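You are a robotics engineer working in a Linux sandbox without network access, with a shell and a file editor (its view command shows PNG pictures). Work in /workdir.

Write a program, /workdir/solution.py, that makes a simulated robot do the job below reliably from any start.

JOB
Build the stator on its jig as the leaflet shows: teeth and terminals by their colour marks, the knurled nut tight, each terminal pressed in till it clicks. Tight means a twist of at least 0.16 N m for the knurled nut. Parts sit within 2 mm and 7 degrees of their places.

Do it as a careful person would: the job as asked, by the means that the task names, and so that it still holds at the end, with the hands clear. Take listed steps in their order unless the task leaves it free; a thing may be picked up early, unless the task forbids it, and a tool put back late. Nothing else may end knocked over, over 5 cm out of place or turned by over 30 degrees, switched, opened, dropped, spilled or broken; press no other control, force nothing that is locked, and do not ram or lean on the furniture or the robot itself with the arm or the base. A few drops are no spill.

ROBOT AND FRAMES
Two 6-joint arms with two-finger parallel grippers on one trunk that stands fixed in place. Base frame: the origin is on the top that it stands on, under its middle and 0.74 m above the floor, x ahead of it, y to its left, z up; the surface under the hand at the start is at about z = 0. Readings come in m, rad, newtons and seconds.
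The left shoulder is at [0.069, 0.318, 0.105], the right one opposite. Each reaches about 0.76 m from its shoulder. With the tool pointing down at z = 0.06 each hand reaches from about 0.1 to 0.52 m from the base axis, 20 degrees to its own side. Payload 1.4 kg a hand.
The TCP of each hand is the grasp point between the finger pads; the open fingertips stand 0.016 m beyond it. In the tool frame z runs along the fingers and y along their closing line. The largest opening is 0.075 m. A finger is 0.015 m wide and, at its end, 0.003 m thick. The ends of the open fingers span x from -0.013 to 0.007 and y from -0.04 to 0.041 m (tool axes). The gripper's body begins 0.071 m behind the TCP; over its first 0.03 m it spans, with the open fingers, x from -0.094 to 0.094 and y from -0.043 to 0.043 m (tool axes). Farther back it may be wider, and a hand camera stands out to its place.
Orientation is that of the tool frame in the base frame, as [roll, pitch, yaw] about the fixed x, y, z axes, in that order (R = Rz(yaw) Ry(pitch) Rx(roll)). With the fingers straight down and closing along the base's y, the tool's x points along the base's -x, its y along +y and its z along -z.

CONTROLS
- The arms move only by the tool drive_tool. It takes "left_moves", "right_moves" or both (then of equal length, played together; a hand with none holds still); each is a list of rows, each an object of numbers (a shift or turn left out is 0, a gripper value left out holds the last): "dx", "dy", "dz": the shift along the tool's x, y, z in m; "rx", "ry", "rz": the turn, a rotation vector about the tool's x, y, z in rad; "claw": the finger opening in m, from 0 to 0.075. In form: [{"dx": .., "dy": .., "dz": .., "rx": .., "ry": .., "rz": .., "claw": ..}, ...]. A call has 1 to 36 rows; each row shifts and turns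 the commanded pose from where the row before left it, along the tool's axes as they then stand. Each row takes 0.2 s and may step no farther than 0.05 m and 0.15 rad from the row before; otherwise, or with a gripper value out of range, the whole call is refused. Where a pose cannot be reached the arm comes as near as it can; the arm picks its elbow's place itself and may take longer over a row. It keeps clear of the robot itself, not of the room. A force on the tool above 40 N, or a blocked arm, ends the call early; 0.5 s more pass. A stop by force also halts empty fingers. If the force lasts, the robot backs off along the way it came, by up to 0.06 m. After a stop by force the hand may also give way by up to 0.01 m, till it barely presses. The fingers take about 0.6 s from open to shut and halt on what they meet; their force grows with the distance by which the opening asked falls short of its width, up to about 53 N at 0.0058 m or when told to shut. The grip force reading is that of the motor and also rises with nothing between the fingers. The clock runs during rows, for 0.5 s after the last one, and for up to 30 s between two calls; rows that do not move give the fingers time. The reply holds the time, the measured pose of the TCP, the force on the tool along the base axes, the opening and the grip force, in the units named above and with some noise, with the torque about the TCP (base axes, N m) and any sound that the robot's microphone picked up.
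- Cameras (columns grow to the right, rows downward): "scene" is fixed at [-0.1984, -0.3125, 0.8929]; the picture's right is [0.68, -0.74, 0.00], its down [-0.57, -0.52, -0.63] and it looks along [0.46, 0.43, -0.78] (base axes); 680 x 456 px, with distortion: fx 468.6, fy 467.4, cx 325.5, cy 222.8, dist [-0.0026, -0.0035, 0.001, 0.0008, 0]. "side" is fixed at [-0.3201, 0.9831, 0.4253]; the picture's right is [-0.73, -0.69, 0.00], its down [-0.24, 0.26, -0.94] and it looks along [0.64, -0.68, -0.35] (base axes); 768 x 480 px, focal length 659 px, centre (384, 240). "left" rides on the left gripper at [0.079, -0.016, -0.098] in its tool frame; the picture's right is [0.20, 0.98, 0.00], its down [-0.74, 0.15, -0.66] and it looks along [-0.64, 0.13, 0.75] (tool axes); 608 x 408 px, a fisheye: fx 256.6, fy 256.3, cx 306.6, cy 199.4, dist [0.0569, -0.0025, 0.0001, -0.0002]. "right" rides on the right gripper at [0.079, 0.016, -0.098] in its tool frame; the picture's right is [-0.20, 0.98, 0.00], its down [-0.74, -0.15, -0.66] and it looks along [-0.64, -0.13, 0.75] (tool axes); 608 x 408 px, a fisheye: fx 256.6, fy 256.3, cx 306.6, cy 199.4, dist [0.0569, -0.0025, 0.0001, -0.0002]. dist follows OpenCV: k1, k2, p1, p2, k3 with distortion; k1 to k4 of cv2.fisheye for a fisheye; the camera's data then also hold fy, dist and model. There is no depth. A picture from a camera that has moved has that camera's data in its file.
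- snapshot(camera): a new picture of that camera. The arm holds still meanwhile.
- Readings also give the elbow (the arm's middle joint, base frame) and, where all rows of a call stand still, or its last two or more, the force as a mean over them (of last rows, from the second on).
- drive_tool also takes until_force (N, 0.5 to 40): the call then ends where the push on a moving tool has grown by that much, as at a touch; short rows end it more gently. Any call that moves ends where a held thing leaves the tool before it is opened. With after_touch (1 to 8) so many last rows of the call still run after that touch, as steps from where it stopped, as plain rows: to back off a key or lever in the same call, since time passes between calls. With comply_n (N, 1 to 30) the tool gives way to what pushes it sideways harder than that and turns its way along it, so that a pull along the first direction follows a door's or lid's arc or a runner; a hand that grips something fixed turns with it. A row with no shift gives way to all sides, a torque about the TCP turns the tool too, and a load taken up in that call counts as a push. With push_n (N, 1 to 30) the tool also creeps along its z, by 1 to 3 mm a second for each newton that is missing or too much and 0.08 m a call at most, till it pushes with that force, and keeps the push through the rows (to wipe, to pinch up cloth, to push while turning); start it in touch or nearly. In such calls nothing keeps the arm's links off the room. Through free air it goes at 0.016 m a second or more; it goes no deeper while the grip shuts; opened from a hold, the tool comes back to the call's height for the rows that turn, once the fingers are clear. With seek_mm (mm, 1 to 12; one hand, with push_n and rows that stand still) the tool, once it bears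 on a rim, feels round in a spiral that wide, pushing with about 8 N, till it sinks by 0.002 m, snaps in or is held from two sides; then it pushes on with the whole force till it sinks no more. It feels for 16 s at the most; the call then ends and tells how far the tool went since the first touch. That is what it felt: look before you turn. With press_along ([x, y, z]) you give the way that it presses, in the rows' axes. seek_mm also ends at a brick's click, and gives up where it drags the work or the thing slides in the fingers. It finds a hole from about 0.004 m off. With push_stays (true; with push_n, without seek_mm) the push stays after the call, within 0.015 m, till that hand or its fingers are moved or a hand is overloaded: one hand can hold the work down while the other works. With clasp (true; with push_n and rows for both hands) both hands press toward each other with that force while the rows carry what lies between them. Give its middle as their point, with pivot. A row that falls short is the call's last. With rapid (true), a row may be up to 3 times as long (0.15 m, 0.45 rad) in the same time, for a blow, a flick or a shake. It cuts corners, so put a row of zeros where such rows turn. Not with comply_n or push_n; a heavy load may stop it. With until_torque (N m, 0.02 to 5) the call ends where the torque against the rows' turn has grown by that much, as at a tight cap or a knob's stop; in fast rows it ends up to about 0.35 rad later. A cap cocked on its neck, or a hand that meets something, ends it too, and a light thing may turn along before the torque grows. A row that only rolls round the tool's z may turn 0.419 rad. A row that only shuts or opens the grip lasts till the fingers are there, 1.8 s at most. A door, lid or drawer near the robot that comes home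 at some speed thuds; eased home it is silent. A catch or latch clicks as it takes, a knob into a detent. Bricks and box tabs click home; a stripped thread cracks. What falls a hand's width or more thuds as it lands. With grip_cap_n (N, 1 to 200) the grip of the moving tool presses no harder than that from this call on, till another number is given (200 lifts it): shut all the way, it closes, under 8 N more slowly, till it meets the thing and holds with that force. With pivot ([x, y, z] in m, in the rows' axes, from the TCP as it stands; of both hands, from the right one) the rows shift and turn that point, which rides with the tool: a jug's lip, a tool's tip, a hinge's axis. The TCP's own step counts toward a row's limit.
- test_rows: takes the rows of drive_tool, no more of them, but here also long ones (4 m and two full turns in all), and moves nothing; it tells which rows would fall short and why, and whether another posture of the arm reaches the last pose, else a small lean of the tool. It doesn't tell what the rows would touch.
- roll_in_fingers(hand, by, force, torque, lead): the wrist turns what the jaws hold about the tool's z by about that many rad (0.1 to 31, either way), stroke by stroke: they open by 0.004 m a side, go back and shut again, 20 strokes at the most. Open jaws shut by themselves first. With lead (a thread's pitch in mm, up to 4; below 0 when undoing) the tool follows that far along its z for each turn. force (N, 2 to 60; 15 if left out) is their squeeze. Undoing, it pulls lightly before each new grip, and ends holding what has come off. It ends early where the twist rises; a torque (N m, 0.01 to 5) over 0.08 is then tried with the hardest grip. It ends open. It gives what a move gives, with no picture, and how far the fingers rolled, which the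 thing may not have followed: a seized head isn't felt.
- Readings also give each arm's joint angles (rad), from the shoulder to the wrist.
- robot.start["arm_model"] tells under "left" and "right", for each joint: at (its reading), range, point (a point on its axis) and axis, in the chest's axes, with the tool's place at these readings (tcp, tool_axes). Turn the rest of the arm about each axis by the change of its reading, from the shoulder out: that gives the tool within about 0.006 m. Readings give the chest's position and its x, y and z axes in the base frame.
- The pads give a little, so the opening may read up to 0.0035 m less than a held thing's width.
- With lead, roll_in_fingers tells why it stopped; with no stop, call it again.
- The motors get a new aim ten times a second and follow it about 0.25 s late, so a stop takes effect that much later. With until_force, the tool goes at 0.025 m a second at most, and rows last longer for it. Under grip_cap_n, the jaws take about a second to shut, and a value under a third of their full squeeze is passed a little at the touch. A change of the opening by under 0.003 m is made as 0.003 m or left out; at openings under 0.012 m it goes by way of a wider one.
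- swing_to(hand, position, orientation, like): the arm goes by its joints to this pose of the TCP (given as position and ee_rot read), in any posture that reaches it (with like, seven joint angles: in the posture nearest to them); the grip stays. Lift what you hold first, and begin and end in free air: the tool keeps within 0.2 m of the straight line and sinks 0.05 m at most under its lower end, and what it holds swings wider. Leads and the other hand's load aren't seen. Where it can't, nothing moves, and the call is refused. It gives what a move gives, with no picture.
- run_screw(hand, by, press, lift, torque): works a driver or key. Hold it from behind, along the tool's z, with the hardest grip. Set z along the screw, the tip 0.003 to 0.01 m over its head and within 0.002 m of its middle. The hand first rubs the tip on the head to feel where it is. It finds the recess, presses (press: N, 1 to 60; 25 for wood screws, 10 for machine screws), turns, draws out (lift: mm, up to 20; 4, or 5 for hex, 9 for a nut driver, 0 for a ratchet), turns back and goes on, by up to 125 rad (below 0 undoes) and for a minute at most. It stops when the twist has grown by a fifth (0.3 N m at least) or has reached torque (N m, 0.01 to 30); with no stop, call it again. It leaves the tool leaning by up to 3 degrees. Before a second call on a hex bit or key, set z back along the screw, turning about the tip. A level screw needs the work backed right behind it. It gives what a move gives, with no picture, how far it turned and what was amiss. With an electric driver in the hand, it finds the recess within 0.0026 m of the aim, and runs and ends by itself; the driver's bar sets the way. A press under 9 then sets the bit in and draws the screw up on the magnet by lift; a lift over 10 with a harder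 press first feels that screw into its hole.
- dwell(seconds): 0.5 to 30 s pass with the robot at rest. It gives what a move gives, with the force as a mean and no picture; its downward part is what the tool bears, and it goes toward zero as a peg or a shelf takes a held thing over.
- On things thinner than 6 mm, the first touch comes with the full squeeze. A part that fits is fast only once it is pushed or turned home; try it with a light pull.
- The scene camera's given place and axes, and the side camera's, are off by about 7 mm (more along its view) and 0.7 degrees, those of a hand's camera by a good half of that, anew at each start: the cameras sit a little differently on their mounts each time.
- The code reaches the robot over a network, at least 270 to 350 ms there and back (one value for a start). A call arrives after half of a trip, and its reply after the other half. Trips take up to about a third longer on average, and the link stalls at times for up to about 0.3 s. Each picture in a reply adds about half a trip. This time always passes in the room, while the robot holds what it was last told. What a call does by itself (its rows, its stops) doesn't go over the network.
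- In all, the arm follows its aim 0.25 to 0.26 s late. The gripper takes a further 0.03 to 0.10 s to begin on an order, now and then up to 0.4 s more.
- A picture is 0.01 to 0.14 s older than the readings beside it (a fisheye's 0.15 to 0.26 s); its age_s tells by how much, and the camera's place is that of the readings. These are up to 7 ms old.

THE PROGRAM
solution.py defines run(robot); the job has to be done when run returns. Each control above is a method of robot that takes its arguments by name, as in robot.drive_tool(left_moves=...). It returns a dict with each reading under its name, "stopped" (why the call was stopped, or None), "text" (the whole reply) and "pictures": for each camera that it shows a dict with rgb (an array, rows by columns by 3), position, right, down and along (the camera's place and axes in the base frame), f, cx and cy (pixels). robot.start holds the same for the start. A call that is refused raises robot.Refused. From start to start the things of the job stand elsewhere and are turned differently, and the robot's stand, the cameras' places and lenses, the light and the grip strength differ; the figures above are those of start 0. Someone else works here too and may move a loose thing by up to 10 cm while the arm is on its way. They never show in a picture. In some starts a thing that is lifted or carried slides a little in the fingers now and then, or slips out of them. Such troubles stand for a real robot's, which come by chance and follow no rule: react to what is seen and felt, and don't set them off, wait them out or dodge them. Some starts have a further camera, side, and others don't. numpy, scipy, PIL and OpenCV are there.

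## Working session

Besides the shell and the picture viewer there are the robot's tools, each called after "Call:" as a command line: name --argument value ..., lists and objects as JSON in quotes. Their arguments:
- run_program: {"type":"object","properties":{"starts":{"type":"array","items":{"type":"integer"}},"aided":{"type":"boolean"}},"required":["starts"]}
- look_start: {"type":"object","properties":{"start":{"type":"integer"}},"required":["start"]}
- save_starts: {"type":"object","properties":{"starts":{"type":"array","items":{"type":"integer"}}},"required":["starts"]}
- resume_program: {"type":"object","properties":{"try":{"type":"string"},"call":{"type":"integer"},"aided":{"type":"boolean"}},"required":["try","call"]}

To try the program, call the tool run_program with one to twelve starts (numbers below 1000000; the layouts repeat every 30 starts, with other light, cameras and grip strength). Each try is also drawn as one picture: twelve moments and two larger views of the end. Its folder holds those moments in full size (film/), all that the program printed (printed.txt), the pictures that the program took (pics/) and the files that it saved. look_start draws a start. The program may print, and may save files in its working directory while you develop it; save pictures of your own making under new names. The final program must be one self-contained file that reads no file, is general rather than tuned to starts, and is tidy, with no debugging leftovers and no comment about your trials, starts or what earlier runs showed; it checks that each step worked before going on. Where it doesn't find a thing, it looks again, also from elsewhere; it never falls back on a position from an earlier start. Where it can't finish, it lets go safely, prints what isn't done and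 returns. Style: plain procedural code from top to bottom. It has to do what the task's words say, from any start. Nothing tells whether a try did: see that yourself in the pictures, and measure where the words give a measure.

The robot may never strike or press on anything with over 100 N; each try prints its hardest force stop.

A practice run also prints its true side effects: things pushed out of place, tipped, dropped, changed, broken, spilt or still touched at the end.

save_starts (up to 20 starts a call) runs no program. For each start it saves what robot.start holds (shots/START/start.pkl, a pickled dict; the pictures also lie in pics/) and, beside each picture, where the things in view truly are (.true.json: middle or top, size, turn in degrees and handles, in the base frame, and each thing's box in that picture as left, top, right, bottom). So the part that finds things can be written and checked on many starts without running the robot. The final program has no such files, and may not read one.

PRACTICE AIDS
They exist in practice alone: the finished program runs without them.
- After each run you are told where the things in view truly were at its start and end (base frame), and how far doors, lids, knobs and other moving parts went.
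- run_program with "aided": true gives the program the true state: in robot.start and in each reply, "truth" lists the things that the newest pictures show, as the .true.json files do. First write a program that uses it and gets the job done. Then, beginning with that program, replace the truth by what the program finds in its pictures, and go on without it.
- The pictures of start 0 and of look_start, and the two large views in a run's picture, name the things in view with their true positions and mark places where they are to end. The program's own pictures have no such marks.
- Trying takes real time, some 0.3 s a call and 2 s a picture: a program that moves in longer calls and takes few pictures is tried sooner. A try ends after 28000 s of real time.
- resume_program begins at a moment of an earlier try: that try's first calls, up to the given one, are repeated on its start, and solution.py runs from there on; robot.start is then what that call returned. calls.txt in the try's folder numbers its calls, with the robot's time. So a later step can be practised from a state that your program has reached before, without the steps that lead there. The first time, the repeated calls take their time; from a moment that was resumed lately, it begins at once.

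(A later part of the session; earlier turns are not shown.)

```bash
cd /workdir; cat src/e_finding.py; cat dev/main_nudge.py dev/main.py dev/spy.py
```

```text
# ---------------------------------------------------------------- finding the things

def lying(roll, height, pitch=0.0, anchor=0.03):
    """A long part on its side, turned by roll about its length, with the point at anchor along it over the origin."""
    return shift(z=height) @ ry(np.pi / 2 - pitch) @ rz(roll) @ shift(z=-anchor)


UPRIGHT = np.eye(4)[None]
TOOTH_SIDES = [(0.0, 0.0127), (np.pi, 0.0087), (1.84, 0.0094), (-1.84, 0.0094)]
FALLEN_TOOTH = np.array([lying(roll, height + abs(np.sin(pitch)) * (anchor if pitch > 0 else 0.06 - anchor), pitch, anchor)
                         for roll, height in TOOTH_SIDES for pitch in (0, 0.3, -0.3) for anchor in (0.005, 0.055)])
FALLEN_TERMINAL = lying(0, 0.006, anchor=0.019)
FALLEN = dict(nut=lying(0, 0.0146, anchor=0.012), mandrel=lying(0, 0.0293, anchor=0.026))
RESTS = dict(nut=np.r_[UPRIGHT, [shift(z=0.0204) @ rx(np.pi)], rz(around(12)) @ FALLEN['nut']], mandrel=rz(around(12)) @ FALLEN['mandrel'])
HOLSTERED_TERMINAL = shift(z=-0.008)    # standing in a hole of the holder

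# how each kind may rest, its turns to try, what gives it away (a spot of its paint or round rims: height, radius), and the least proof
FLAT_SIGNS = [
    dict(kind='tray', rests=UPRIGHT, turns=around(36)[:18], spot=(0.012, 0.06), paint=DARK, unsure=0.008, guesses=4, proof=(0.5, 0.2), sure=1.0),
    dict(kind='holder', rests=UPRIGHT, turns=around(36)[:18], spot=(0.015, 0.035), paint=PAPER, unsure=0.012, guesses=3, proof=(0.5, 0.2), sure=0.85)]
PART_SIGNS = [
    dict(kind='board', rests=UPRIGHT, turns=around(36), spot=(0.002, 0.065), paint=GREEN, unsure=0.006, proof=(0.5, 0.1)),
    dict(kind='sleeve', rests=UPRIGHT, turns=around(72)[:36], rims=[(0.03, 0.0527), (0.03, 0.059), (0, 0.059)], proof=(0.5, 0.1)),
    dict(kind='tooth', rests=UPRIGHT, turns=around(24), spot=(0.057, 0.007), guesses=5, proof=(0.55, 0.18)),
    dict(kind='nut', rests=RESTS['nut'], turns=np.zeros(1), spot=(0.018, 0.012), paint=BRASS, guesses=4, proof=(0.6, 0.2)),
    dict(kind='tooth', rests=FALLEN_TOOTH, turns=around(36), spot=(0.012, 0.007), guesses=8, proof=(0.55, 0.22)),
    dict(kind='terminal', rests=HOLSTERED_TERMINAL[None], turns=np.zeros(1), spot=(0.026, 0.007), on=0.015, proof=(0.6, 0.22), sure=0.85),
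    dict(kind='terminal', rests=FALLEN_TERMINAL[None], turns=around(24), spot=(0.006, 0.007), proof=(0.6, 0.22), sure=0.85),
    dict(kind='tooth', rests=FALLEN_TOOTH, turns=around(36), spot=(0.03, 0.007), guesses=8, proof=(0.55, 0.22)),
    dict(kind='terminal', rests=FALLEN_TERMINAL[None], turns=around(24), spot=(0.023, 0.007), proof=(0.6, 0.22), sure=0.85),
    dict(kind='mandrel', rests=UPRIGHT, turns=np.zeros(1), rims=[(0.051, 0.029), (0, 0.029)], proof=(0.2, 0.15)),
    dict(kind='mandrel', rests=RESTS['mandrel'], turns=np.zeros(1), spot=(0.035, 0.03), paint=STEEL, unsure=0.006, proof=(0.2, 0.2))]
TELLING = np.array([3, 3, 3, 1.5, 1.5, 1, 0.5, 1, 0.1, 1], np.float32)
FLAT = ('tray', 'holder')
CELL = 0.002
SURE = 0.62
TABLE = (0.34, 0.59)    # how far the table is searched, ahead of and beside the jig


def likeness(view):
    """For each material, how much each pixel looks like it (0 to 255)."""
    if 'likeness' not in view:
        image = cv2.GaussianBlur(view['image'], (0, 0), 0.7)
        chroma, level = (image @ np.array([1, np.exp(2j * np.pi / 3), np.exp(-2j * np.pi / 3)], np.complex64)), image.max(2)
        vivid = np.clip((np.abs(chroma) / (level + 20) - 0.1) / 0.18, 0, 1)
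        layers = [vivid * np.exp(-(np.angle(chroma * np.exp(-1j * np.radians(hue), dtype=np.complex64)) / np.radians(width)) ** 4)
                  for hue, width in ((0, 13), (47, 12), (220, 35), (20, 17), (36, 11), (140, 40))]
        layers += [(1 - vivid) * np.clip((level - edge) / span, 0, 1) for edge, span in ((135, -45), (100, -30), (60, 30), (170, 25))]
        view['likeness'] = (255 * np.array(layers)).astype(np.uint8)
    return view['likeness']


def agreement(model, poses, views, mask='open'):
    """For each pose, how well the colours in the pictures match the model's, and how many pixels of it show."""
    matched, shown = np.zeros((2, len(poses)))
    for view in views:
        T = (inv(view['camera']) @ poses).astype(np.float32)
        toward = -np.einsum('nji,nj->ni', T[:, :3, :3], apply(T, model['middle'][None])[:, 0])
        column, row = np.moveaxis(np.clip(project(apply(T, model['dots'].astype(np.float32))) + 0.5, 0, (607, 407)).astype(int), -1, 0)
        weight = model['shows'][(toward @ SIGHT_LINES.T).argmax(1)] * TELLING[model['paint']] * view[mask][row, column]
        weight *= LENS['f'] ** 2 / (toward ** 2).sum(1, keepdims=True)
        matched += (weight * likeness(view)[model['paint'], row, column]).sum(1) / 255
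        shown += weight.sum(1)
    return matched / (shown + 20), shown


def from_above(views, cells, z, layer):
    """The mean over the pictures of some layer, laid on a level plane; near pictures count most."""
    total, weights = 0, 2.0
    for view in views:
        points = np.dstack([cells, np.full(cells.shape[:2], z)]).astype(np.float32)
        if (z, cells.shape) not in view['planes']:
            view['planes'][z, cells.shape] = project(apply(inv(view['camera']).astype(np.float32), points)).astype(np.float32)
        uv = view['planes'][z, cells.shape]
        distance = ((points - view['camera'][:3, 3].astype(np.float32)) ** 2).sum(2)
        weight = cv2.erode(cv2.remap(view['free'], uv, None, cv2.INTER_NEAREST), None) * (distance < 0.3) / distance
        total, weights = total + weight * layer(view, uv), weights + weight
    return total / weights


def slopes(view, uv):
    """Edges as complex numbers that turn twice as fast as they do, so that light-to-dark counts like dark-to-light."""
    grey = cv2.remap(view['image'][..., 1].copy(), uv, None, cv2.INTER_LINEAR)
    slope = cv2.Sobel(grey, -1, 0, 1) + 1j * cv2.Sobel(grey, -1, 1, 0)
    return slope ** 2 / (np.abs(slope) ** 2 + 30 ** 2)


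def hints(sign, colour, views, cells):
    """Places where a thing of this kind may be, the likeliest first."""
    if 'rims' in sign:
        offsets = np.tensordot([1, 1j], np.mgrid[-32:33, -32:33], 1) * CELL
        cue = 0
        for z, radius in sign['rims']:
            rim = np.exp(-((np.abs(offsets) - radius) / (1.3 * CELL)) ** 2)
            rim, edges = rim * np.exp(2j * np.angle(offsets)) / rim.sum(), from_above(views, cells, z, slopes)
            cue = cue + cv2.filter2D(edges.real, -1, rim.real) + cv2.filter2D(edges.imag, -1, rim.imag)
    else:
        (z, radius), cells = sign['spot'], cells[::2, ::2]
        paint = sign.get('paint', colour)
        cue = from_above(views, cells, z, lambda view, uv: cv2.remap(likeness(view)[paint], uv, None, cv2.INTER_LINEAR) / np.float32(255))
        cue, wide = cv2.GaussianBlur(cue, (0, 0), radius / CELL / 4), int(2.2 * radius / CELL + 3)
        cue = cue - cv2.dilate(cv2.erode(cue, np.ones((wide, wide))), np.ones((wide + 8, wide + 8)))
    peaks = (cue >= cv2.dilate(cue, np.ones((5, 5)))) & (cue > 0.04)
    return cells[peaks][np.argsort(-cue[peaks])]


def best_views(views, point, count, mask='open'):
    """The nearest pictures that show a point."""
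    patch = point + grid([-0.012, 0.012], [-0.012, 0.012], [0.0])
    showing = [v for v in views if sample(v[mask], pixels(v, patch)).sum() > 2.5 and norm(v['camera'][:3, 3] - point) < 0.6]
    return sorted(showing, key=lambda v: norm(v['camera'][:3, 3] - point))[:count]


def middle(thing):
    return apply(thing['pose'], thing['model']['middle'])


def gain(model, poses, views):
    """How many pixels each pose explains, less those that speak against it. For a large thing the share alone counts."""
    share, shown = agreement(model, poses, views, 'free')
    small = norm(model['hull'] - model['middle'], axis=1).max() < 0.04
    return (share - 0.3) * (shown if small else shown > 0)


def polish(model, pose, views, spread):
    """Improve a pose's gain by a narrowing random search."""
    rng, pivot = np.random.default_rng(0), shift(*apply(pose, model['middle']))
    best = np.zeros((1, 6))
    for size in (1.0, 0.7, 0.35):
        tries = np.r_[best, best[rng.integers(len(best), size=100)] + size * rng.standard_normal((100, 6)) * spread]
        poses = pivot @ twist(tries.T) @ inv(pivot) @ pose
        gains = gain(model, poses, views)
        best = tries[np.argsort(-gains)[:5]]
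    return poses[gains.argmax()]


def neighbours(thing, reach=0.14):
    return [(t['model'], t['pose']) for t in THINGS if t is not thing and t['pose'] is not None and norm(middle(t) - middle(thing)) < reach]


def is_upright(pose):
    return pose[2, 2] > 0.95


def heights(thing):
    return apply(thing['pose'], thing['model']['hull'])[:, 2]


def rests_at(model, rests, point, base):
    """These resting poses on a surface at height base, each with the thing's middle over the point."""
    return shift(*(point - apply(rests, model['middle'][None])[:, 0])[:, :2].T, base) @ rests


def rivals(thing, views, thorough):
    """Other poses in which a thing looks much the same: turned round, end for end, or on another of its sides."""
    model, pose, kind = thing['model'], thing['pose'], thing['kind']
    about = pose @ shift(*model['middle'] * [1, 1, 1.1 if kind == 'terminal' else 1])
    if is_upright(pose) and kind != 'nut':
        turned = about @ rz(around(36)) @ inv(about) @ pose
        shares = agreement(model, turned, views)[0]
        scores = shares * (shares > shares[0] - 0.05) * np.r_[9, np.ones(35)]
        return unlike(turned, scores, 2 if kind in ('tooth', 'board') else 1, model)[1:]
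    if thing['sure']:
        return []
    if kind == 'mandrel' or kind == 'nut' and thorough:
        return [rest for rest in rests_at(model, RESTS[kind], middle(thing), heights(thing).min()) if rest[:3, 2] @ pose[:3, 2] < 0.9]
    if kind == 'terminal' or not thorough:
        return [about @ rx(np.pi) @ inv(about) @ pose]
    centre, heading, pitch = apply(pose, np.array([0, 0, 0.03])), np.arctan2(pose[1, 2], pose[0, 2]), np.arcsin(pose[2, 2])
    places = [(way, shift(*centre[:2]) @ rz(heading + (way < 0) * np.pi)) for way in (1, -1)]
    flat = [place @ lying(roll, ground(centre[:2]) + height) for _, place in places for roll, height in TOOTH_SIDES]
    return flat + [place @ lying(roll, centre[2], way * pitch) for way, place in places for roll, _ in TOOTH_SIDES if abs(pitch) > 0.08]


def settle(thing, views, unsure=0.003, thorough=False):
    """Fit a resting thing, and its rivals, to the pictures. Gives the share of its borders and of its colours that match."""
    model, others = thing['model'], neighbours(thing)
    lean = 0.004 if is_upright(thing['pose']) else 0.06 if thing['kind'] == 'tooth' else 0.01
    spread = [unsure, unsure, 0.7 * unsure if thorough or lean > 0.05 else 0.0008, lean, lean, 0.1]
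    fits = [fit(model, thing['pose'], views, spread, others=others)]
    fits += [fit(model, pose, views, spread, others=others) for pose in rivals(dict(thing, pose=fits[0][0]), views, thorough)]
    shares = agreement(model, np.array([pose for pose, _ in fits]), views, 'free')[0]
    if thorough and len(fits) > 1: dbg('rivals', np.round([f[1] for f in fits], 2), shares.round(2))
    (thing['pose'], support), share = max(zip(fits, shares), key=lambda f: f[0][1] + 0.4 * f[1])
    return support, share


def blot(views, model, pose):
    """Mark the pixels that a known thing covers."""
    for view in views:
        if np.linalg.solve(view['camera'], pose[:, 3])[2] > 0:
            for corners in model['corners']:
                hull = cv2.convexHull(pixels(view, apply(pose, corners)).round().astype(np.int32))
                cv2.fillConvexPoly(view['free'], hull, 0)
                cv2.polylines(view['free'], [hull], True, 0, 2)


def find_things(views, centre, half):
    """Search a patch of the table, in these pictures, for every thing whose place isn't known."""
    axes = [np.arange(c - h, c + h, CELL) for c, h in zip(centre, half)]
    cells = grid(*axes).reshape(len(axes[0]), -1, 2)
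    for view in views:
        view.update(free=view['open'].copy(), planes={})
    blot(views, MARK_SPOTS, JIG['pose'])
    for thing in THINGS:
        if thing['pose'] is not None and thing['kind'] not in FLAT:
            blot(views, thing['model'], thing['pose'])
    for signs in (FLAT_SIGNS, PART_SIGNS):
        doubtful = []
        for sign in signs:
            for colour in (None, RED, YELLOW, BLUE):
                if missing(sign['kind'], colour):
                    doubtful += follow_hints(sign, colour, hints(sign, colour, views, cells), views)
        for finding in sorted(doubtful, key=lambda finding: -finding['merit']):
            accept(finding, views)
    for view in views:
        view['planes'] = {}


def unlike(poses, scores, count, model):
    """The best few poses that differ clearly from one another."""
    chosen, corners = [], apply(poses, model['hull'] - model['middle'])
    while len(chosen) < count and scores.max(initial=0) > 0:
        chosen.append(poses[scores.argmax()])
        scores = scores * (norm(corners - corners[scores.argmax()], axis=2).mean(1) > 0.009)
    return chosen


def has_room(thing):
    points = apply(thing['pose'], thing['model']['outer'])
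    others = [other for other in [JIG] + surroundings()[len(FIXTURES):] if (thing['kind'], other.get('kind')) != ('terminal', 'holder')]
    return min(gap_to(others, points[None])[0], gap_to(FIXTURES, points[None])[0] + 0.01, points[:, 2].min()) > -0.004


def best_pose_at(sign, thing, place, views):
    """The thing in its likeliest pose at a hinted place, with that pose's merit: 0 if the pictures don't bear it out."""
    model, near = thing['model'], best_views(views, place, 5, 'free')
    lean = 0.1 if sign['rests'] is FALLEN_TOOTH else 0.0
    spread = np.array([sign.get('unsure', 0.003)] * 2 + [lean / 50, lean, lean, 0.15])
    base = 0.0 if sign['kind'] in FLAT else sign.get('on') or ground(place[:2])
    turns = compose(rz(sign['turns']), sign['rests'])
    poses = shift(*place[:2], base) @ turns
    if not lean:
        first = polish(model, poses[gain(model, poses, near[:4]).argmax()], near[:4], spread)
        poses = np.r_[poses, rests_at(model, turns, apply(first, model['middle']), base)]
    guesses = np.array([polish(model, pose, near[:4], spread)
                        for pose in unlike(poses, gain(model, poses, near[:4]), sign.get('guesses', 1), model)]).reshape(-1, 4, 4)
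    gains = gain(model, guesses, near) * (agreement(model, guesses, near, 'free')[0] > 0.9 * sign['proof'][0])
    best = dict(thing, merit=0.0)
    for pose in unlike(guesses, gains * (gains > 0.55 * gains.max(initial=0)), 4, model):
        guess = dict(thing, pose=pose)
        support, share = settle(guess, near, sign.get('unsure', 0.003))
        TRACE.append((thing['name'], middle(guess), share, support, has_room(guess), len(near), np.degrees(np.arctan2(*guess['pose'][[1, 0], 0]))))
        if share > sign['proof'][0] and support > sign['proof'][1] and has_room(guess) and support + 0.4 * share > best['merit']:
            best = dict(guess, merit=support + 0.4 * share)
    return best


def ground(xy):
    """The height of the table, or of the flat thing on it, at a point."""
    flats = [JIG] + [t for t in THINGS if t['kind'] in FLAT and t['pose'] is not None]
    return max(0.0, *(1 - first_hit(t['model'], apply(inv(t['pose']), np.r_[xy, 1.0]), -t['pose'][2:3, :3])[1][0] for t in flats))


def missing(kind, colour):
    return [t for t in THINGS if t['pose'] is None and (t['kind'], t['colour']) == (kind, colour)]


def accept(finding, views):
    """Give a missing thing the pose that was found, if there is still room for it."""
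    for thing in missing(finding['kind'], finding['colour'])[:1]:
        if finding['merit'] and has_room(finding):
            thing['pose'], thing['merit'] = finding['pose'], finding['merit']
            blot(views if thing['kind'] not in FLAT else [], thing['model'], thing['pose'])


def follow_hints(sign, colour, places, views):
    """Look for the missing things of one kind at these places. Sure findings are accepted at once, doubtful ones given back."""
    height, doubtful = (sign.get('rims') or [sign.get('spot')])[0][0], []
    places = [np.r_[xy, max(height, ground(xy) + 0.005)] for xy in places[:40]]
    for place in [p for p in places if gap_to(FIXTURES, p[None, None])[0] > 0][:3 * len(missing(sign['kind'], colour)) + 5]:
        for thing in missing(sign['kind'], colour)[:1]:
            doubtful.append(best_pose_at(sign, thing, place, views))
            if doubtful[-1]['merit'] > sign.get('sure', SURE):
                accept(doubtful.pop(), views)
    return doubtful


def find_leaflet(views, jig):
    """The leaflet stands behind the jig and leans back: its pose, from its white lower edge."""
    xs, ys = np.arange(0.38, 0.66, 0.003), jig[1, 3] + np.arange(-0.4, 0.4, 0.003)
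    cells = grid(xs, ys).reshape(len(xs), -1, 2)
    for view in views:
        view.update(free=view['open'], planes={})
    white = from_above(views, cells, 0.004, lambda view, uv: cv2.remap(likeness(view)[PAPER], uv, None, cv2.INTER_LINEAR) / 255)
    tries = grid(np.arange(0.42, 0.6, 0.003), jig[1, 3] + np.arange(-0.15, 0.15, 0.006), np.radians(np.arange(-16, 17, 2)))
    poses = shift(tries[:, 0], tries[:, 1]) @ rz(tries[:, 2])
    sheet = grid([0.004, 0.01], np.linspace(-0.205, 0.205, 30), [0.0])
    beside = np.r_[sheet * [-1, 1, 1], np.tile(grid([0.004, 0.01], [-0.225, -0.218, 0.218, 0.225], [0.0]), (2, 1))]
    inside, outside = (sample(white, ((apply(poses, p)[..., :2] - cells[0, 0]) / 0.003)[..., ::-1]).sum(1) for p in (sheet, beside))
    return poses[(inside - outside).argmax()] if (inside - outside).max() > 15 else None


def list_things():
    def add(kind, colour, model, count=1):
        name = kind if colour is None else f'{COLOUR_NAMES[colour]} {kind}'
        THINGS.extend(dict(name=name, kind=kind, colour=colour, model=model, pose=None, near=None, merit=0.0,
                           sure=False, fitted=False, tight=False, trued=False, turned=0.0) for _ in range(count))

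    for colour in (RED, YELLOW, BLUE):
        add('tooth', colour, tooth(colour), 4)
        add('terminal', colour, terminal(colour))
    for kind, model in (('sleeve', sleeve()), ('mandrel', mandrel()), ('board', board()), ('nut', nut())):
        add(kind, None, model)
    add('tray', None, part([(box(-54.5, 54.5, 68.6, 0, 12), DARK)], 3 * MM), 2)
    add('holder', None, part([(box(-20, 20, 55, 0, 15), PAPER)], 2 * MM))


SPOTS = [(rod(4.5, 24, 24.4, x / MM, y / MM, 16), colour) for (x, y, _), colour in zip(MARKS, MARK_COLOURS)]
MARK_SPOTS = shape(SPOTS)
JIG = dict(model=shape([(box(-84, 84, 84, 0, 10), STEEL), (rod(72, 10, 24, sides=48), METAL)], 3 * MM), pose=None)
LEAFLET = dict(model=shape([([(x, y, z) for x, z in ((0, 0), (95, 305), (200, 0)) for y in (-216, 216)], PAPER)], 10 * MM), pose=None)
TRACE = []
def run(robot):
    robot=Spy(robot)
    try:
        if not resumed():
            survey(robot); checkpoint('survey')
            dbg('missing',[t['name'] for t in THINGS if t['pose'] is None])
        thing=min([t for t in movable(THINGS) if t['pose'] is not None],key=lambda t:norm((middle(t)-BASES[1:])[:,:2],axis=1).min())
        dbg('FOCUS',thing['name'],middle(thing))
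        first=True
        for _ in range(8):
            try:
                if not first: free_hands(robot)
                if any(t['pose'] is None and t['near'] is not None for t in THINGS) or thing['pose'] is None: search(robot)
                if not is_upright(thing['pose']) and not thing['sure']: study(robot,thing)
                step=clearing(thing,thing); t=thing
                if first or is_cornered(thing,step):
                    for other in movable(surroundings(thing)):
                        if norm(middle(other) - middle(thing)) < 0.085 and not is_cornered(other, c := clearing(other, thing)):
                            t,step=other,c; break
                    else:
                        first=False
                        if nudge(robot,thing): continue
                dbg('PLAN',step['hand'],t['name'],middle(t),step['grip'],step['cost'])
                pick(robot,step); put_down(robot,step['hand'],step['target'])
                if t is thing: break
            except TROUBLES as trouble:
                dbg('MISHAP', trouble if isinstance(trouble, Mishap) else __import__('traceback').format_exc()); free_hands(robot)
    except Exception:
        import traceback; dbg(traceback.format_exc())
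    finally:
        dbg('END t',SPY.last.get('t')); save_log()
def run(robot):
    robot=Spy(robot)
    try:
        if not resumed():
            survey(robot); checkpoint('survey')
            dbg('missing',[t['name'] for t in THINGS if t['pose'] is None])
        build(robot)
        stand_back(robot)
        print('not done',not_done())
    except Exception:
        import traceback; dbg(traceback.format_exc())
    finally:
        dbg('END t',SPY.last.get('t')); save_log()
import pickle, time, os, json
np.set_printoptions(precision=4, suppress=True, linewidth=200)
_LOG=open('debug.txt','w',buffering=1)
def dbg(*a):
    print(f'[{SPY.n}]',*[round(float(x),3) if isinstance(x,(float,np.floating)) else x for x in a],file=_LOG)
def mm(T):
    v=untwist(T); return f"({' '.join(f'{x*1e3:.1f}' for x in v[:3])} | {' '.join(f'{x:.1f}' for x in np.degrees(v[3:]))})"
class Spy:
    def __init__(s,robot):
        global SPY; SPY=s
        s.r=robot; s.start=robot.start; s.Refused=robot.Refused; s.n=0; s.log=[]; s.servo=[]; s.last=robot.start; s.loud=False; s.truth=None
    def __getattr__(s,name):
        def call(**k):
            r=getattr(s.r,name)(**k); s.n+=1
            if name=='snapshot':
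                h=k['camera']; s.log.append(dict(h=h,pic=r['pictures'][h],truth=r.get('truth'),r=s.last,name='',n=s.n,state=state())); s.truth=r.get('truth')
            else:
                if 't' in r: s.last=r
                extra={a:b for a,b in r.items() if not a.startswith(('left_','right_','chest')) and 'joints allow' not in a and a not in ('t','text','pictures','truth','stops so far') and b is not None}
                if extra or s.loud:
                    h=k.get('hand') or ('left' if 'left_moves' in k else 'right')
                    dbg('  call',name,h,{a:b for a,b in k.items() if 'moves' not in a},'t',r.get('t'),'F',r.get(h+'_ft_force'),'w',r.get(h+'_grip_width'),extra)
            return r
        return call
def state():
    return dict(n=SPY.n,t=SPY.last.get('t'),ERROR={h:e.copy() for h,e in ERROR.items()},WHITE=dict(WHITE),LENS=dict(LENS),jig=JIG['pose'],
        things=[{k:v for k,v in t.items() if k!='model'} for t in THINGS],leaflet=LEAFLET['pose'],
        arm={h:dict(a,reply=None,holds=None if a['holds'] is None else [t is a['holds'] for t in THINGS].index(True)) for h,a in ARM.items()})
def restore(S):
    ERROR.update(S['ERROR']); WHITE.update(S['WHITE']); LENS.update(S['LENS']); JIG['pose']=S['jig']; LEAFLET['pose']=S['leaflet']
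    if not THINGS: list_things()
    for t,u in zip(THINGS,S['things']): t.update(u)
    FIXTURES[:]=robot_fixtures()+[JIG,LEAFLET]; CRUISE['height']=OVER_TEETH
    for h,a in S['arm'].items(): ARM[h].update(a,holds=None if a['holds'] is None else THINGS[a['holds']])
def checkpoint(name):
    pickle.dump(state(),open(f'ck_{SPY.n}.pkl','wb')); dbg('== checkpoint',name,'t',SPY.last.get('t'))
def resumed():
    """state of the run that is being resumed, if any: the checkpoint whose arm postures match"""
    import glob
    if SPY.start.get('t',9)<1: return False
    r=SPY.r.dwell(seconds=0.5); best=(9,None,None)
    for f in sorted(glob.glob('/workdir/runs/*/ck_*.pkl')):
        S=pickle.load(open(f,'rb'))
        d=sum(np.abs(read_joints(r,h)-S['arm'][h]['joints']).sum() for h in SIDE)+0.01*abs(S.get('t',r['t']-5)-r['t'])
        if d<best[0]: best=(d,f,S)
    S=best[2]; restore(S); SPY.n=S['n']+1; SPY.last=r; dbg('resumed',best[:2])
    for h in SIDE:
        ARM[h].setdefault('sent',ARM[h]['aim']); ARM[h].setdefault('adrift',False); note(r,h)
    return True
def save_log(): pickle.dump(SPY.log,open('log.pkl','wb')); pickle.dump(SPY.servo,open('servo.pkl','wb'))
def truths(names=('nut','board','mandrel')):
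    T=SPY.truth or []
    T=T['things'] if isinstance(T,dict) else T
    return ' '.join(f"{t['name'].split()[-1 if 'terminal' not in t['name'] else 0]}{t['centre']}{t['yaw']:.0f}/{t['tilt']}" for t in T if any(n in t['name'] for n in names))
def truth_near(thing):
    T=SPY.truth or []
    T=T['things'] if isinstance(T,dict) else T
    T=[t for t in T if all(w in t['name'] for w in thing['name'].split())]
    if not T or thing['pose'] is None: return ''
    t=min(T,key=lambda t:norm(np.array(t['centre'])-middle(thing)))
    return f"T{t['centre']}{t['yaw']:.0f}/{t['tilt']}".replace(' ','')
```

```bash
cd /workdir; cat t70.py t71.py; ls dev; cat dev/main_probe.py 2>/dev/null; for s in 76 80; do echo == $s; grep -v "travel\|home\|down" runs/039_start$s/debug.txt | cut -c1-230 | head -70; done
```

```text
exec(open('dev/showlog.py').read())
import re,collections
D=pickle.load(open('runs/037_start0/probe.pkl','rb'))
F=robot_fixtures()
print(collections.Counter(re.sub(r'[\d.]+','#',d[3])[:90] for d in D).most_common(12))
rows=[]
for h,q,path,text in D:
    fr=links(h,q[None]); B=hand_balls(0.03); P=apply(fr[-1],B[:,:3]); A,r=link_balls(fr)
    o=other_hand(h); ARM[o]['aim']=posture(o,0.9,0.24,0.2,0.3)
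    own,oth=(1,2) if h=='left' else (2,1)
    g=[gap_to([F[i]],P,B[:,3],0.2)[0]*1e3 for i in (0,own,oth)]+[gap_to([F[i]],A[:,5:],r[5:],0.2)[0]*1e3 for i in (0,own,oth)]+[gap_between_arms(h,q[None])[0]*1e3]
    last=re.search(r'row 11: ([^;]*); short by ([\d.]+)',text)
    rows.append((h,q,fr[-1][0,:3,3],np.array(g),last.group(1)[-14:]+' '+last.group(2) if last else ('way' if 'every' not in text else '')))
pickle.dump(rows,open('v/probe_rows.pkl','wb'))
bad=[r for r in rows if r[4] and r[4]!='way']
print(len(rows),len(bad),sum(r[4]=='way' for r in rows))
for r in sorted(bad,key=lambda r:(r[4][:10],-r[3][:3].min())):
    if r[3][:3].min()>12: print(r[0],r[1].round(1),r[2].round(3),r[3].round().astype(int),r[4])
exec(open('dev/showlog.py').read())
rows=[r for r in pickle.load(open('v/probe_rows.pkl','rb')) if r[4]!='way']
rows+=[('left',np.array(q),None,None,"body 0.005") for q in ([-1.06,-0.65,2.44,1.06,1.44,-0.62],[-0.78,-0.49,2.38,1.39,1.8,1.11],[-1.41,-0.53,2.64,0.34,1.34,-0.32],[-1.48,-0.72,2.7,0.3,1.23,-0.32])]
rows+=[('right',np.array([1.48,0.78,0.8,1.41,1.36,-0.87]),None,None,'arm 0.005'),('left',np.array([1.35,0.67,1.24,0.4,1.47,0.11]),None,None,'arm 0.004')]
bad=np.array([bool(r[4]) for r in rows]); short=np.array([float(r[4].split()[-1]) if r[4] else 0 for r in rows])
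B=hand_balls(0.03,True); nf=len(B)-len(PALM_BALLS)
PP=[];AA=[];AR=[]
for h,q,*_ in rows:
    fr=links(h,q[None]); P=apply(fr[-1],B[:,:3])[0]; A,r=link_balls(fr); o=other_hand(h); ARM[o]['aim']=posture(o,0.9,0.24,0.2,0.3)
    PP.append(np.r_[P,A[0,5:]]*[1,SIDE[h],1]); AR.append(gap_between_arms(h,q[None])[0])
PP=np.array(PP); R=np.r_[B[:,3],r[5:]]; AR=np.array(AR)
def sdbox(P,lo,hi):
    d=np.maximum(lo-P,P-hi); return norm(np.maximum(d,0),axis=-1)+np.minimum(d.max(-1),0)
Q=PP.copy(); Q[...,1]=np.abs(Q[...,1])
isf=np.arange(len(R))<nf
def gaps(x):
    x1,hy,z1,extra,rs,rt,ar=x
    g=sdbox(Q,np.array([0.018,0.3-hy,-0.01]),np.array([x1,0.3+hy,z1]))-R-extra*~isf
    s=np.maximum(norm(Q[...,:2]-[0.06,0.3],axis=-1)-rs,Q[...,2]-0.13)-R
    t=np.maximum(norm(Q[...,:2],axis=-1)-rt,Q[...,2]-0.1)-R
    return np.minimum(np.min([g,s,t],0).min(1),AR-ar)
from scipy.optimize import differential_evolution as de
def loss(x):
    g=gaps(x); return (2*bad*np.tanh(np.maximum(g+0.003,0)/0.01)+~bad*np.tanh(np.maximum(0.003-g,0)/0.01)).sum()
res=type("R",(),dict(x=np.array([0.0782,0.1073,0.066,0,0.0628,0.0328,0.0177]),fun=0))
g=gaps(res.x); print(res.x,res.fun,'bad missed',(bad&(g>0)).sum(),'of',bad.sum(),'ok refused',(~bad&(g<0)).sum(),'of',(~bad).sum())
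print((g[bad]*1e3).round(),(g[-6:]*1e3).round())
def gaps(x):
    x0,hy,z0,r0,extra,rs,rt,ar,e2=x
    ex=extra*~isf; ex[-6:]=e2
    g=norm(Q-np.stack([np.full(Q.shape[:2],x0),np.clip(Q[...,1],0.3-hy,0.3+hy),np.full(Q.shape[:2],z0)],-1),axis=-1)-r0-R-ex
    s=np.maximum(norm(Q[...,:2]-[0.06,0.3],axis=-1)-rs,Q[...,2]-0.13)-R-ex
    t=np.maximum(norm(Q[...,:2],axis=-1)-rt,Q[...,2]-0.1)-R-ex
    return np.minimum(np.min([g,s,t],0).min(1),AR-ar)
res=de(loss,[(0.0,0.09),(0.0,0.15),(-0.03,0.07),(0.01,0.09),(-0.02,0.04),(0.02,0.07),(0.0,0.08),(-0.02,0.05),(-0.04,0.03)],seed=1,maxiter=60,popsize=10)
g=gaps(res.x); print(res.x,res.fun,'bad missed',(bad&(g>0)).sum(),'of',bad.sum(),'ok refused',(~bad&(g<0)).sum(),'of',(~bad).sum())
print((g[bad]*1e3).round(),(g[-6:]*1e3).round())
for r,gg in zip(rows,g):
    if r[4] and gg>0.004 or not r[4] and gg<-0.004: print(r[0],r[1].round(1),r[2],r[4],round(gg*1e3))
base.py
cam.py
collect.py
data.py
dots.py
e1.py
e10.py
e11.py
e12.py
e13.py
e14.py
e15.py
e16.py
e17.py
e18.py
e2.py
e3.py
e4.py
e5.py
e6.py
e7.py
e8.py
e9.py
edit.py
fake.py
fit.py
k.py
lib.py
main.py
main_nudge.py
parts.py
resume.json
showlog.py
spy.py
tools.py
== 76
[68] jig [0.2926 0.2195] 0.628
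[68] == checkpoint survey t 116.3
[68] missing []
[68] FOCUS red tooth [0.1444 0.2969 0.0177]
[68] PLAN left blue tooth [0.166  0.2407 0.0311] (np.int64(0), np.int64(7)) 1.253
[70]   call test_rows left {} t None F None w None {'left hand would fall short': "row 12 (row 12: the arm would meet the robot's body; short by 0.029 m and 0.017 rad; no clear posture reaches the last pose from here; it does with
[70] MISHAP the left arm would meet the robot on its way to the blue tooth
[70] PLAN left blue tooth [0.166  0.2407 0.0311] (np.int64(0), np.int64(1)) 1.512
[71]   call test_rows left {} t None F None w None {'left hand would fall short': "row 11, 12 (row 11: the arm would meet the robot's body; short by 0.007 m and 0.017 rad; no clear posture reaches the last pose from here; it does 
[71] MISHAP the left arm would meet the robot on its way to the blue tooth
[71] PLAN left blue tooth [0.166  0.2407 0.0311] (np.int64(0), np.int64(5)) 1.888
[72]   call test_rows left {} t None F None w None {'every row is in reach': ''}
[74] inspect blue tooth 0.583 0.821 (-1.9 2.8 1.9 | -0.0 -0.0 -0.3) T[0.163,0.243,0.031]-9/0
[77] inspect blue tooth 0.534 0.876 (0.3 0.2 -0.3 | -0.1 -0.1 0.9) T[0.163,0.243,0.031]-9/0
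[77] grip off (0.2 -0.0 -0.7 | 0.0 -0.2 -0.9)
[78] shut 0.012 0.013 57.0
[80] load 0 [0.61 0.61] [0.86 0.86] (-0.1 -0.2 0.4 | -0.4 -0.0 0.2)
[82] load 0 [0.52 0.53] [0.81 0.8 ] (0.0 0.1 -0.8 | -0.3 0.0 -0.0)
[89] inspect blue tooth 0.567 0.787 (-0.2 0.4 -0.8 | -0.1 -0.1 -1.2) T[0.117,0.607,0.031]-150/0
[91]   call drive_tool right {} t 190.1 F [-2.5, -8.4, -1.7] w 0.045 {'right hand out of reach, approached as far as the arm can': 'row 26 (row 26: the arm would meet the other arm; short by 0.018 m and 0.035 rad)'}
[93]   call drive_tool right {} t 192.1 F [0.8, 5.4, 1.7] w 0.045 {'right hand out of reach, approached as far as the arm can': 'row 1 (row 1: the arm would meet the other arm; short by 0.005 m and 0.017 rad)'}
[94] rivals [0.1  0.08 0.11 0.1  0.07 0.05 0.13 0.06 0.09 0.11 0.2  0.09 0.12 0.13 0.18 0.12 0.11] [0.39 0.2  0.44 0.4  0.17 0.22 0.39 0.21 0.59 0.16 0.4  0.43 0.21 0.27 0.41 0.22 0.66]
[94] inspect red tooth 0.111 0.665 (-0.8 7.0 53.2 | -178.9 -2.5 4.8) T[0.136,0.303,0.031]164/0
[94] MISHAP the red tooth isn't where it was seen
[95]   call drive_tool right {} t 194.1 F [0.0, 0.4, 0.5] w 0.045 {'right hand out of reach, approached as far as the arm can': 'row 1 (row 1: the arm would meet the other arm; short by 0.007 m and 0.0 rad)'}
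[96]   call drive_tool right {} t 195.4 F [2.7, 9.4, 1.5] w 0.045 {'right hand out of reach, approached as far as the arm can': 'row 1 (row 1: the arm would meet the other arm; short by 0.012 m and 0.0 rad)'}
[97]   call drive_tool right {} t 196.8 F [1.2, 2.6, 0.1] w 0.045 {'right hand out of reach, approached as far as the arm can': 'row 1 (row 1: the arm would meet the other arm; short by 0.021 m and 0.0 rad)'}
[98]   call drive_tool right {} t 198.1 F [0.6, 2.9, 0.5] w 0.045 {'right hand out of reach, approached as far as the arm can': 'row 1 (row 1: the arm would meet the other arm; short by 0.022 m and 0.0 rad)'}
[107] search [('red tooth', array([0.119, 0.318, 0.009]), np.float64(0.83))]
[107] nudges [(np.float64(5.4), 'l'), (np.float64(5.5), 'l'), (np.float64(5.7), 'l'), (np.float64(5.8), 'l'), (np.float64(6.1), 'l'), (np.float64(6.2), 'l'), (np.float64(6.6), 'l'), (np.float64(6.7), 'l')] 9
[108]   call test_rows left {} t None F None w None {'left hand would fall short': "row 9, 10, 11, 12, 13, 14 (row 9: the arm would meet the robot's body; short by 0.017 m and 0.209 rad; no clear posture reaches the last pose from
[109]   call test_rows left {} t None F None w None {'left hand would fall short': "row 10, 11 (row 10: the arm would meet the robot's body; short by 0.017 m and 0.087 rad; no clear posture reaches the last pose from here; it does
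[110]   call test_rows left {} t None F None w None {'left hand would fall short': "row 10, 11, 12, 13, 14 (row 10: the arm would meet the robot's body; short by 0.018 m and 0.227 rad; no clear posture reaches the last pose from h
[111]   call test_rows left {} t None F None w None {'left hand would fall short': "row 13, 14 (row 13: the arm would meet the robot's body; short by 0.008 m and 0.0 rad; no clear posture reaches the last pose from here; it does w
[112]   call test_rows left {} t None F None w None {'left hand would fall short': "row 8, 9, 10, 11, 12, 13, 14 (row 8: the arm would meet the robot's body; short by 0.02 m and 0.297 rad; no clear posture reaches the last pose fr
[113]   call test_rows left {} t None F None w None {'left hand would fall short': "row 13, 14 (row 13: the arm would meet the robot's body; short by 0.027 m and 0.0 rad; no clear posture reaches the last pose from here)"}
[114]   call test_rows left {} t None F None w None {'left hand would fall short': "row 9, 10, 11, 12, 13, 14 (row 9: the arm would meet the robot's body; short by 0.017 m and 0.209 rad; another posture of the arm reaches the last
[115]   call test_rows left {} t None F None w None {'left hand would fall short': "row 10, 11 (row 10: the arm would meet the robot's body; short by 0.017 m and 0.087 rad; another posture of the arm reaches the last pose)"}
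[116]   call test_rows left {} t None F None w None {'left hand would fall short': "row 10, 11 (row 10: the arm would meet the robot's body; short by 0.018 m and 0.122 rad; another posture of the arm reaches the last pose)"}
[116] Traceback (most recent call last):
  File "solution.py", line 2319, in run
    dbg('PLAN',step['hand'],t['name'],middle(t),step['grip'],step['cost'])
               ~~~~^^^^^^^^
TypeError: 'NoneType' object is not subscriptable

[116] END t 216.1
== 80
[68] jig [0.2744 0.1224] 0.732
[68] == checkpoint survey t 118.2
[68] missing []
[68] FOCUS blue terminal [ 0.1272 -0.3204  0.0058]
[68] nudges [(np.float64(1.0), 'r'), (np.float64(1.1), 'r'), (np.float64(1.1), 'r'), (np.float64(1.3), 'r'), (np.float64(1.4), 'r'), (np.float64(1.5), 'r'), (np.float64(1.7), 'r'), (np.float64(1.7), 'r')] 69
[69]   call test_rows right {} t None F None w None {'right hand would fall short': "row 11, 12 (row 11: the arm would meet the robot's body; short by 0.017 m and 0.122 rad; another posture of the arm reaches the last pose)"}
[70]   call test_rows right {} t None F None w None {'right hand would fall short': "row 11, 12 (row 11: the arm would meet the robot's body; short by 0.009 m and 0.087 rad; another posture of the arm reaches the last pose)"}
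[71]   call test_rows right {} t None F None w None {'right hand would fall short': "row 11, 12 (row 11: the arm would meet the robot's body; short by 0.013 m and 0.122 rad; another posture of the arm reaches the last pose)"}
[72]   call test_rows right {} t None F None w None {'right hand would fall short': "row 12 (row 12: the arm would meet the robot's body; short by 0.023 m and 0.0 rad; another posture of the arm reaches the last pose)"}
[73]   call test_rows right {} t None F None w None {'right hand would fall short': "row 11, 12 (row 11: the arm would meet the robot's body; short by 0.01 m and 0.052 rad; another posture of the arm reaches the last pose)"}
[74]   call test_rows right {} t None F None w None {'right hand would fall short': "row 11, 12, 13 (row 11: the arm would meet the robot's body; short by 0.03 m and 0.0 rad; another posture of the arm reaches the last pose)"}
[75]   call test_rows right {} t None F None w None {'right hand would fall short': "row 11, 12 (row 11: the arm would meet the robot's body; short by 0.004 m and 0.017 rad; another posture of the arm reaches the last pose)"}
[76]   call test_rows right {} t None F None w None {'every row is in reach': ''}
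[76] NUDGE right blue terminal [ 0.127 -0.32   0.006] [0.033 0.079 0.   ] [-0.38  0.66 -0.64]
[78] rivals [0. 0.] [0. 0.]
[78] inspect blue terminal 0.0 0.0 (0.0 0.0 -0.0 | 0.0 -0.0 -0.0) 
[78] MISHAP the blue terminal isn't where it was seen
[88] search [('blue terminal', array([ 0.127, -0.321,  0.006]), np.float64(1.08))]
[88] nudges [(np.float64(1.0), 'r'), (np.float64(1.1), 'r'), (np.float64(1.2), 'r'), (np.float64(1.2), 'r'), (np.float64(1.5), 'r'), (np.float64(1.6), 'r'), (np.float64(1.8), 'r'), (np.float64(1.8), 'r')] 68
[89]   call test_rows right {} t None F None w None {'right hand would fall short': "row 11, 12 (row 11: the arm would meet the robot's body; short by 0.009 m and 0.07 rad; another posture of the arm reaches the last pose)"}
[90]   call test_rows right {} t None F None w None {'right hand would fall short': "row 10, 11 (row 10: the arm would meet the robot's body; short by 0.013 m and 0.07 rad; another posture of the arm reaches the last pose)"}
[91]   call test_rows right {} t None F None w None {'right hand would fall short': "row 10, 11, 12, 13, 14 (row 10: the arm would meet the robot's body; short by 0.02 m and 0.244 rad; another posture of the arm reaches the last p
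[92]   call test_rows right {} t None F None w None {'right hand would fall short': "row 12 (row 12: the arm would meet the robot's body; short by 0.023 m and 0.0 rad; another posture of the arm reaches the last pose)"}
[93]   call test_rows right {} t None F None w None {'right hand would fall short': "row 11 (row 11: the arm would meet the robot's body; short by 0.014 m and 0.122 rad; another posture of the arm reaches the last pose)"}
[94]   call test_rows right {} t None F None w None {'right hand would fall short': "row 11, 12 (row 11: the arm would meet the robot's body; short by 0.004 m and 0.052 rad; another posture of the arm reaches the last pose)"}
[95]   call test_rows right {} t None F None w None {'every row is in reach': ''}
[95] NUDGE right blue terminal [ 0.127 -0.321  0.006] [0.033 0.079 0.   ] [-0.38  0.66 -0.64]
[97] rivals [0. 0.] [0. 0.]
[97] inspect blue terminal 0.0 0.0 (-0.0 -0.0 -0.0 | -0.0 -0.0 0.0) 
[97] MISHAP the blue terminal isn't where it was seen
[107] search [('blue terminal', array([ 0.127, -0.321,  0.006]), np.float64(1.09))]
[107] nudges [(np.float64(0.9), 'r'), (np.float64(1.1), 'r'), (np.float64(1.3), 'r'), (np.float64(1.3), 'r'), (np.float64(1.6), 'r'), (np.float64(1.7), 'r'), (np.float64(1.8), 'r'), (np.float64(1.8), 'r')] 68
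[108]   call test_rows right {} t None F None w None {'right hand would fall short': "row 10, 11 (row 10: the arm would meet the robot's body; short by 0.014 m and 0.087 rad; another posture of the arm reaches the last pose)"}
[109]   call test_rows right {} t None F None w None {'right hand would fall short': "row 11, 12 (row 11: the arm would meet the robot's body; short by 0.01 m and 0.07 rad; another posture of the arm reaches the last pose)"}
[110]   call test_rows right {} t None F None w None {'right hand would fall short': "row 10, 11, 12, 13, 14 (row 10: the arm would meet the robot's body; short by 0.022 m and 0.279 rad; another posture of the arm reaches the last
[111]   call test_rows right {} t None F None w None {'right hand would fall short': "row 10, 11 (row 10: the arm would meet the robot's body; short by 0.005 m and 0.035 rad; another posture of the arm reaches the last pose)"}
[112]   call test_rows right {} t None F None w None {'right hand would fall short': "row 11 (row 11: the arm would meet the robot's body; short by 0.013 m and 0.122 rad; another posture of the arm reaches the last pose)"}
[113]   call test_rows right {} t None F None w None {'right hand would fall short': "row 11, 12 (row 11: the arm would meet the robot's body; short by 0.004 m and 0.052 rad; another posture of the arm reaches the last pose)"}
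[114]   call test_rows right {} t None F None w None {'right hand would fall short': "row 10, 11, 12 (row 10: the arm would meet the robot's body; short by 0.015 m and 0.105 rad; another posture of the arm reaches the last pose)"}
[115]   call test_rows right {} t None F None w None {'right hand would fall short': "row 11, 12 (row 11: the arm would meet the robot's body; short by 0.007 m and 0.087 rad; another posture of the arm reaches the last pose)"}
[116]   call test_rows right {} t None F None w None {'right hand would fall short': "row 11, 12 (row 11: the arm would meet the robot's body; short by 0.014 m and 0.14 rad; another posture of the arm reaches the last pose)"}
[117]   call test_rows right {} t None F None w None {'right hand would fall short': "row 11, 12, 13, 14 (row 11: the arm would meet the robot's body; short by 0.016 m and 0.209 rad; no clear posture reaches the last pose from her
[118]   call test_rows right {} t None F None w None {'every row is in reach': ''}
[118] NUDGE right blue terminal [ 0.127 -0.321  0.006] [0.033 0.079 0.   ] [-0.56  0.32 -0.77]
[120] rivals [0. 0.] [0. 0.]
[120] inspect blue terminal 0.0 0.0 (0.0 0.0 0.0 | 0.0 -0.0 -0.0) 
[120] MISHAP the blue terminal isn't where it was seen
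[130] search [('blue terminal', array([ 0.127, -0.321,  0.006]), np.float64(1.12))]
[130] nudges [(np.float64(0.9), 'r'), (np.float64(1.1), 'r'), (np.float64(1.2), 'r'), (np.float64(1.2), 'r'), (np.float64(1.4), 'r'), (np.float64(1.7), 'r'), (np.float64(1.7), 'r'), (np.float64(1.8), 'r')] 68
[131]   call test_rows right {} t None F None w None {'right hand would fall short': "row 11, 12 (row 11: the arm would meet the robot's body; short by 0.01 m and 0.07 rad; another posture of the arm reaches the last pose)"}
[132]   call test_rows right {} t None F None w None {'right hand would fall short': "row 10, 11 (row 10: the arm would meet the robot's body; short by 0.016 m and 0.087 rad; another posture of the arm reaches the last pose)"}
[133]   call test_rows right {} t None F None w None {'right hand would fall short': "row 10, 11 (row 10: the arm would meet the robot's body; short by 0.007 m and 0.035 rad; another posture of the arm reaches the last pose)"}
[134]   call test_rows right {} t None F None w None {'right hand would fall short': "row 10, 11, 12, 13, 14 (row 10: the arm would meet the robot's body; short by 0.023 m and 0.297 rad; another posture of the arm reaches the last
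[135]   call test_rows right {} t None F None w None {'right hand would fall short': "row 10, 11 (row 10: the arm would meet the robot's body; short by 0.003 m and 0.017 rad; another posture of the arm reaches the last pose)"}
[136]   call test_rows right {} t None F None w None {'right hand would fall short': "row 11, 12 (row 11: the arm would meet the robot's body; short by 0.015 m and 0.157 rad; another posture of the arm reaches the last pose)"}
[137]   call test_rows right {} t None F None w None {'right hand would fall short': "row 11, 12 (row 11: the arm would meet the robot's body; short by 0.004 m and 0.052 rad; another posture of the arm reaches the last pose)"}
[138]   call test_rows right {} t None F None w None {'every row is in reach': ''}
[138] NUDGE right blue terminal [ 0.127 -0.321  0.006] [0.06 0.06 0.  ] [-0.38  0.66 -0.64]
[140] rivals [0.68 0.  ] [0. 0.]
[140] inspect blue terminal 0.677 0.0 (-0.3 -1.9 0.2 | -0.5 0.0 -0.0) 
[140] MISHAP the blue terminal isn't where it was seen
[150] search [('blue terminal', array([ 0.127, -0.321,  0.006]), np.float64(1.09))]
[150] nudges [(np.float64(1.0), 'r'), (np.float64(1.1), 'r'), (np.float64(1.3), 'r'), (np.float64(1.4), 'r'), (np.float64(1.6), 'r'), (np.float64(1.6), 'r'), (np.float64(1.9), 'r'), (np.float64(1.9), 'r')] 68
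[151]   call test_rows right {} t None F None w None {'right hand would fall short': "row 11, 12 (row 11: the arm would meet the robot's body; short by 0.01 m and 0.07 rad; another posture of the arm reaches the last pose)"}
[152]   call test_rows right {} t None F None w None {'right hand would fall short': "row 10, 11 (row 10: the arm would meet the robot's body; short by 0.015 m and 0.087 rad; another posture of the arm reaches the last pose)"}
[153]   call test_rows right {} t None F None w None {'right hand would fall short': "row 10, 11, 12, 13, 14 (row 10: the arm would meet the robot's body; short by 0.022 m and 0.262 rad; another posture of the arm reaches the last
[154]   call test_rows right {} t None F None w None {'every row is in reach': ''}
[154] NUDGE right blue terminal [ 0.127 -0.321  0.006] [ 0.033 -0.079  0.   ] [-0.77  0.   -0.64]
[156] rivals [0.64 0.53] [0.96 0.98]
[156] inspect blue terminal 0.639 0.96 (-0.4 2.6 -0.5 | 0.6 0.1 0.0) 
```

```bash
cd /workdir; cat src/a_geometry.py | sed -n 1,124p; cat build.sh final.sh
```

```text
import cv2
import numpy as np
from scipy.linalg import block_diag
from scipy.optimize import least_squares
from scipy.spatial import ConvexHull
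from scipy.spatial.transform import Rotation

inv, norm = np.linalg.inv, np.linalg.norm
MM = 0.001


# ---------------------------------------------------------------- poses (4 x 4, may be stacked)

def turn(axis, angle):
    c, s = np.cos(angle), np.sin(angle)
    T = np.zeros(np.shape(angle) + (4, 4)) + np.eye(4)
    i, j = (axis + 1) % 3, (axis + 2) % 3
    T[..., i, i], T[..., i, j], T[..., j, i], T[..., j, j] = c, -s, s, c
    return T


def rx(angle):
    return turn(0, angle)


def ry(angle):
    return turn(1, angle)


def rz(angle):
    return turn(2, angle)


def shift(x=0.0, y=0.0, z=0.0):
    p = np.stack(np.broadcast_arrays(x, y, z), -1)
    T = np.zeros(p.shape[:-1] + (4, 4)) + np.eye(4)
    T[..., :3, 3] = p
    return T


def twist(v):
    """The pose for a shift and a rotation vector."""
    T = shift(*v[:3])
    T[..., :3, :3] = Rotation.from_rotvec(np.array(v[3:6]).T).as_matrix()
    return T


def untwist(T):
    return np.concatenate([T[..., :3, 3], Rotation.from_matrix(T[..., :3, :3]).as_rotvec()], -1)


def apply(T, points):
    return points @ np.swapaxes(T[..., :3, :3], -1, -2) + (T[..., None, :3, 3] if T.ndim > 2 else T[:3, 3])


def unit(v):
    return v / (norm(v, axis=-1, keepdims=True) + 1e-12)


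def grid(*axes):
    return np.stack(np.meshgrid(*axes, indexing='ij'), -1).reshape(-1, len(axes))


def compose(A, B):
    """Every pose of A times every pose of B."""
    return (A.reshape(-1, 1, 4, 4) @ B.reshape(1, -1, 4, 4)).reshape(-1, 4, 4)


def around(count):
    return np.arange(count) * 2 * np.pi / count


DOWN = ry(np.pi)


# ---------------------------------------------------------------- the arms

SIDE = {'left': 1.0, 'right': -1.0}
LOW = np.array([-2.583, -1.536, 0.035, -1.536, 0.035, -2.059])
HIGH = np.array([3.019, 2.059, 3.054, 1.536, 3.107, 2.059])
WRIST_TO_TCP = shift(0.044, 0, 0.1662)


def foot(hand):
    return shift(0.06, 0.3 * SIDE[hand])


def links(hand, q):
    """The frames of shoulder, elbow, wrist pitch, wrist centre and tool."""
    s, q = SIDE[hand], np.moveaxis(q, -1, 0)
    shoulder = foot(hand) @ rz(-s * q[0]) @ shift(0.02, 0, 0.105) @ ry(q[1])
    elbow = shoulder @ shift(z=0.264) @ ry(q[2] - np.pi / 2)
    pitch = elbow @ shift(0.245, 0, 0.06) @ ry(q[3] - np.pi / 2)
    wrist = pitch @ shift(z=-0.074) @ rx(s * (q[4] - np.pi / 2))
    return shoulder, elbow, pitch, wrist, wrist @ rz(s * q[5]) @ DOWN @ WRIST_TO_TCP


def forward(hand, q):
    return links(hand, q)[-1]


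def inverse(hand, T):
    """The joint angles for a tool pose; NaN where it is too far."""
    s = SIDE[hand]
    wrist = inv(foot(hand) @ shift(z=0.105)) @ T @ inv(WRIST_TO_TCP)
    x, y, z = np.moveaxis(wrist[..., :3, 3], -1, 0)
    heading = np.arctan2(y, x)
    M = rz(-heading) @ wrist @ DOWN
    pitch = np.arctan2(M[..., 0, 2], M[..., 2, 2])
    r, z = np.hypot(x, y) - 0.02 + 0.074 * np.sin(pitch), z + 0.074 * np.cos(pitch)
    a, b, d = 0.264, np.hypot(0.245, 0.06), np.hypot(r, z)
    with np.errstate(invalid='ignore'):
        q2 = np.arctan2(r, z) - np.arccos((a * a + d * d - b * b) / (2 * a * d))
        q3 = np.arccos((d * d - a * a - b * b) / (2 * a * b)) + np.arctan2(0.06, 0.245)
    q5 = np.pi / 2 - s * np.arcsin(np.clip(M[..., 1, 2], -1, 1))
    q6 = s * np.arctan2(M[..., 1, 0], M[..., 1, 1])
    return np.stack([-s * heading, q2, q3, pitch + np.pi - q2 - q3, q5, q6], -1)


def slack(q):
    """How far the nearest joint is from its limit; below 0 out of reach."""
    return np.nan_to_num(np.minimum(q - LOW, HIGH - q).min(-1), nan=-1.0)


#!/bin/bash
cd /workdir; cat src/[a-y]_*.py "$@" > solution.py; python3 -m py_compile solution.py && wc -l solution.py
#!/bin/bash
cd /workdir; cat src/[a-y]_*.py | grep -vE '^\s*(dbg\(|checkpoint\(|SPY\.|TRACE|if .*: dbg\()|# dev$' > solution.py; python3 -m py_compile solution.py && wc -l solution.py; grep -nE 'dbg|SPY|TRACE|checkpoint|truth' solution.py; python3 -m pyflakes solution.py 2>/dev/null
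```

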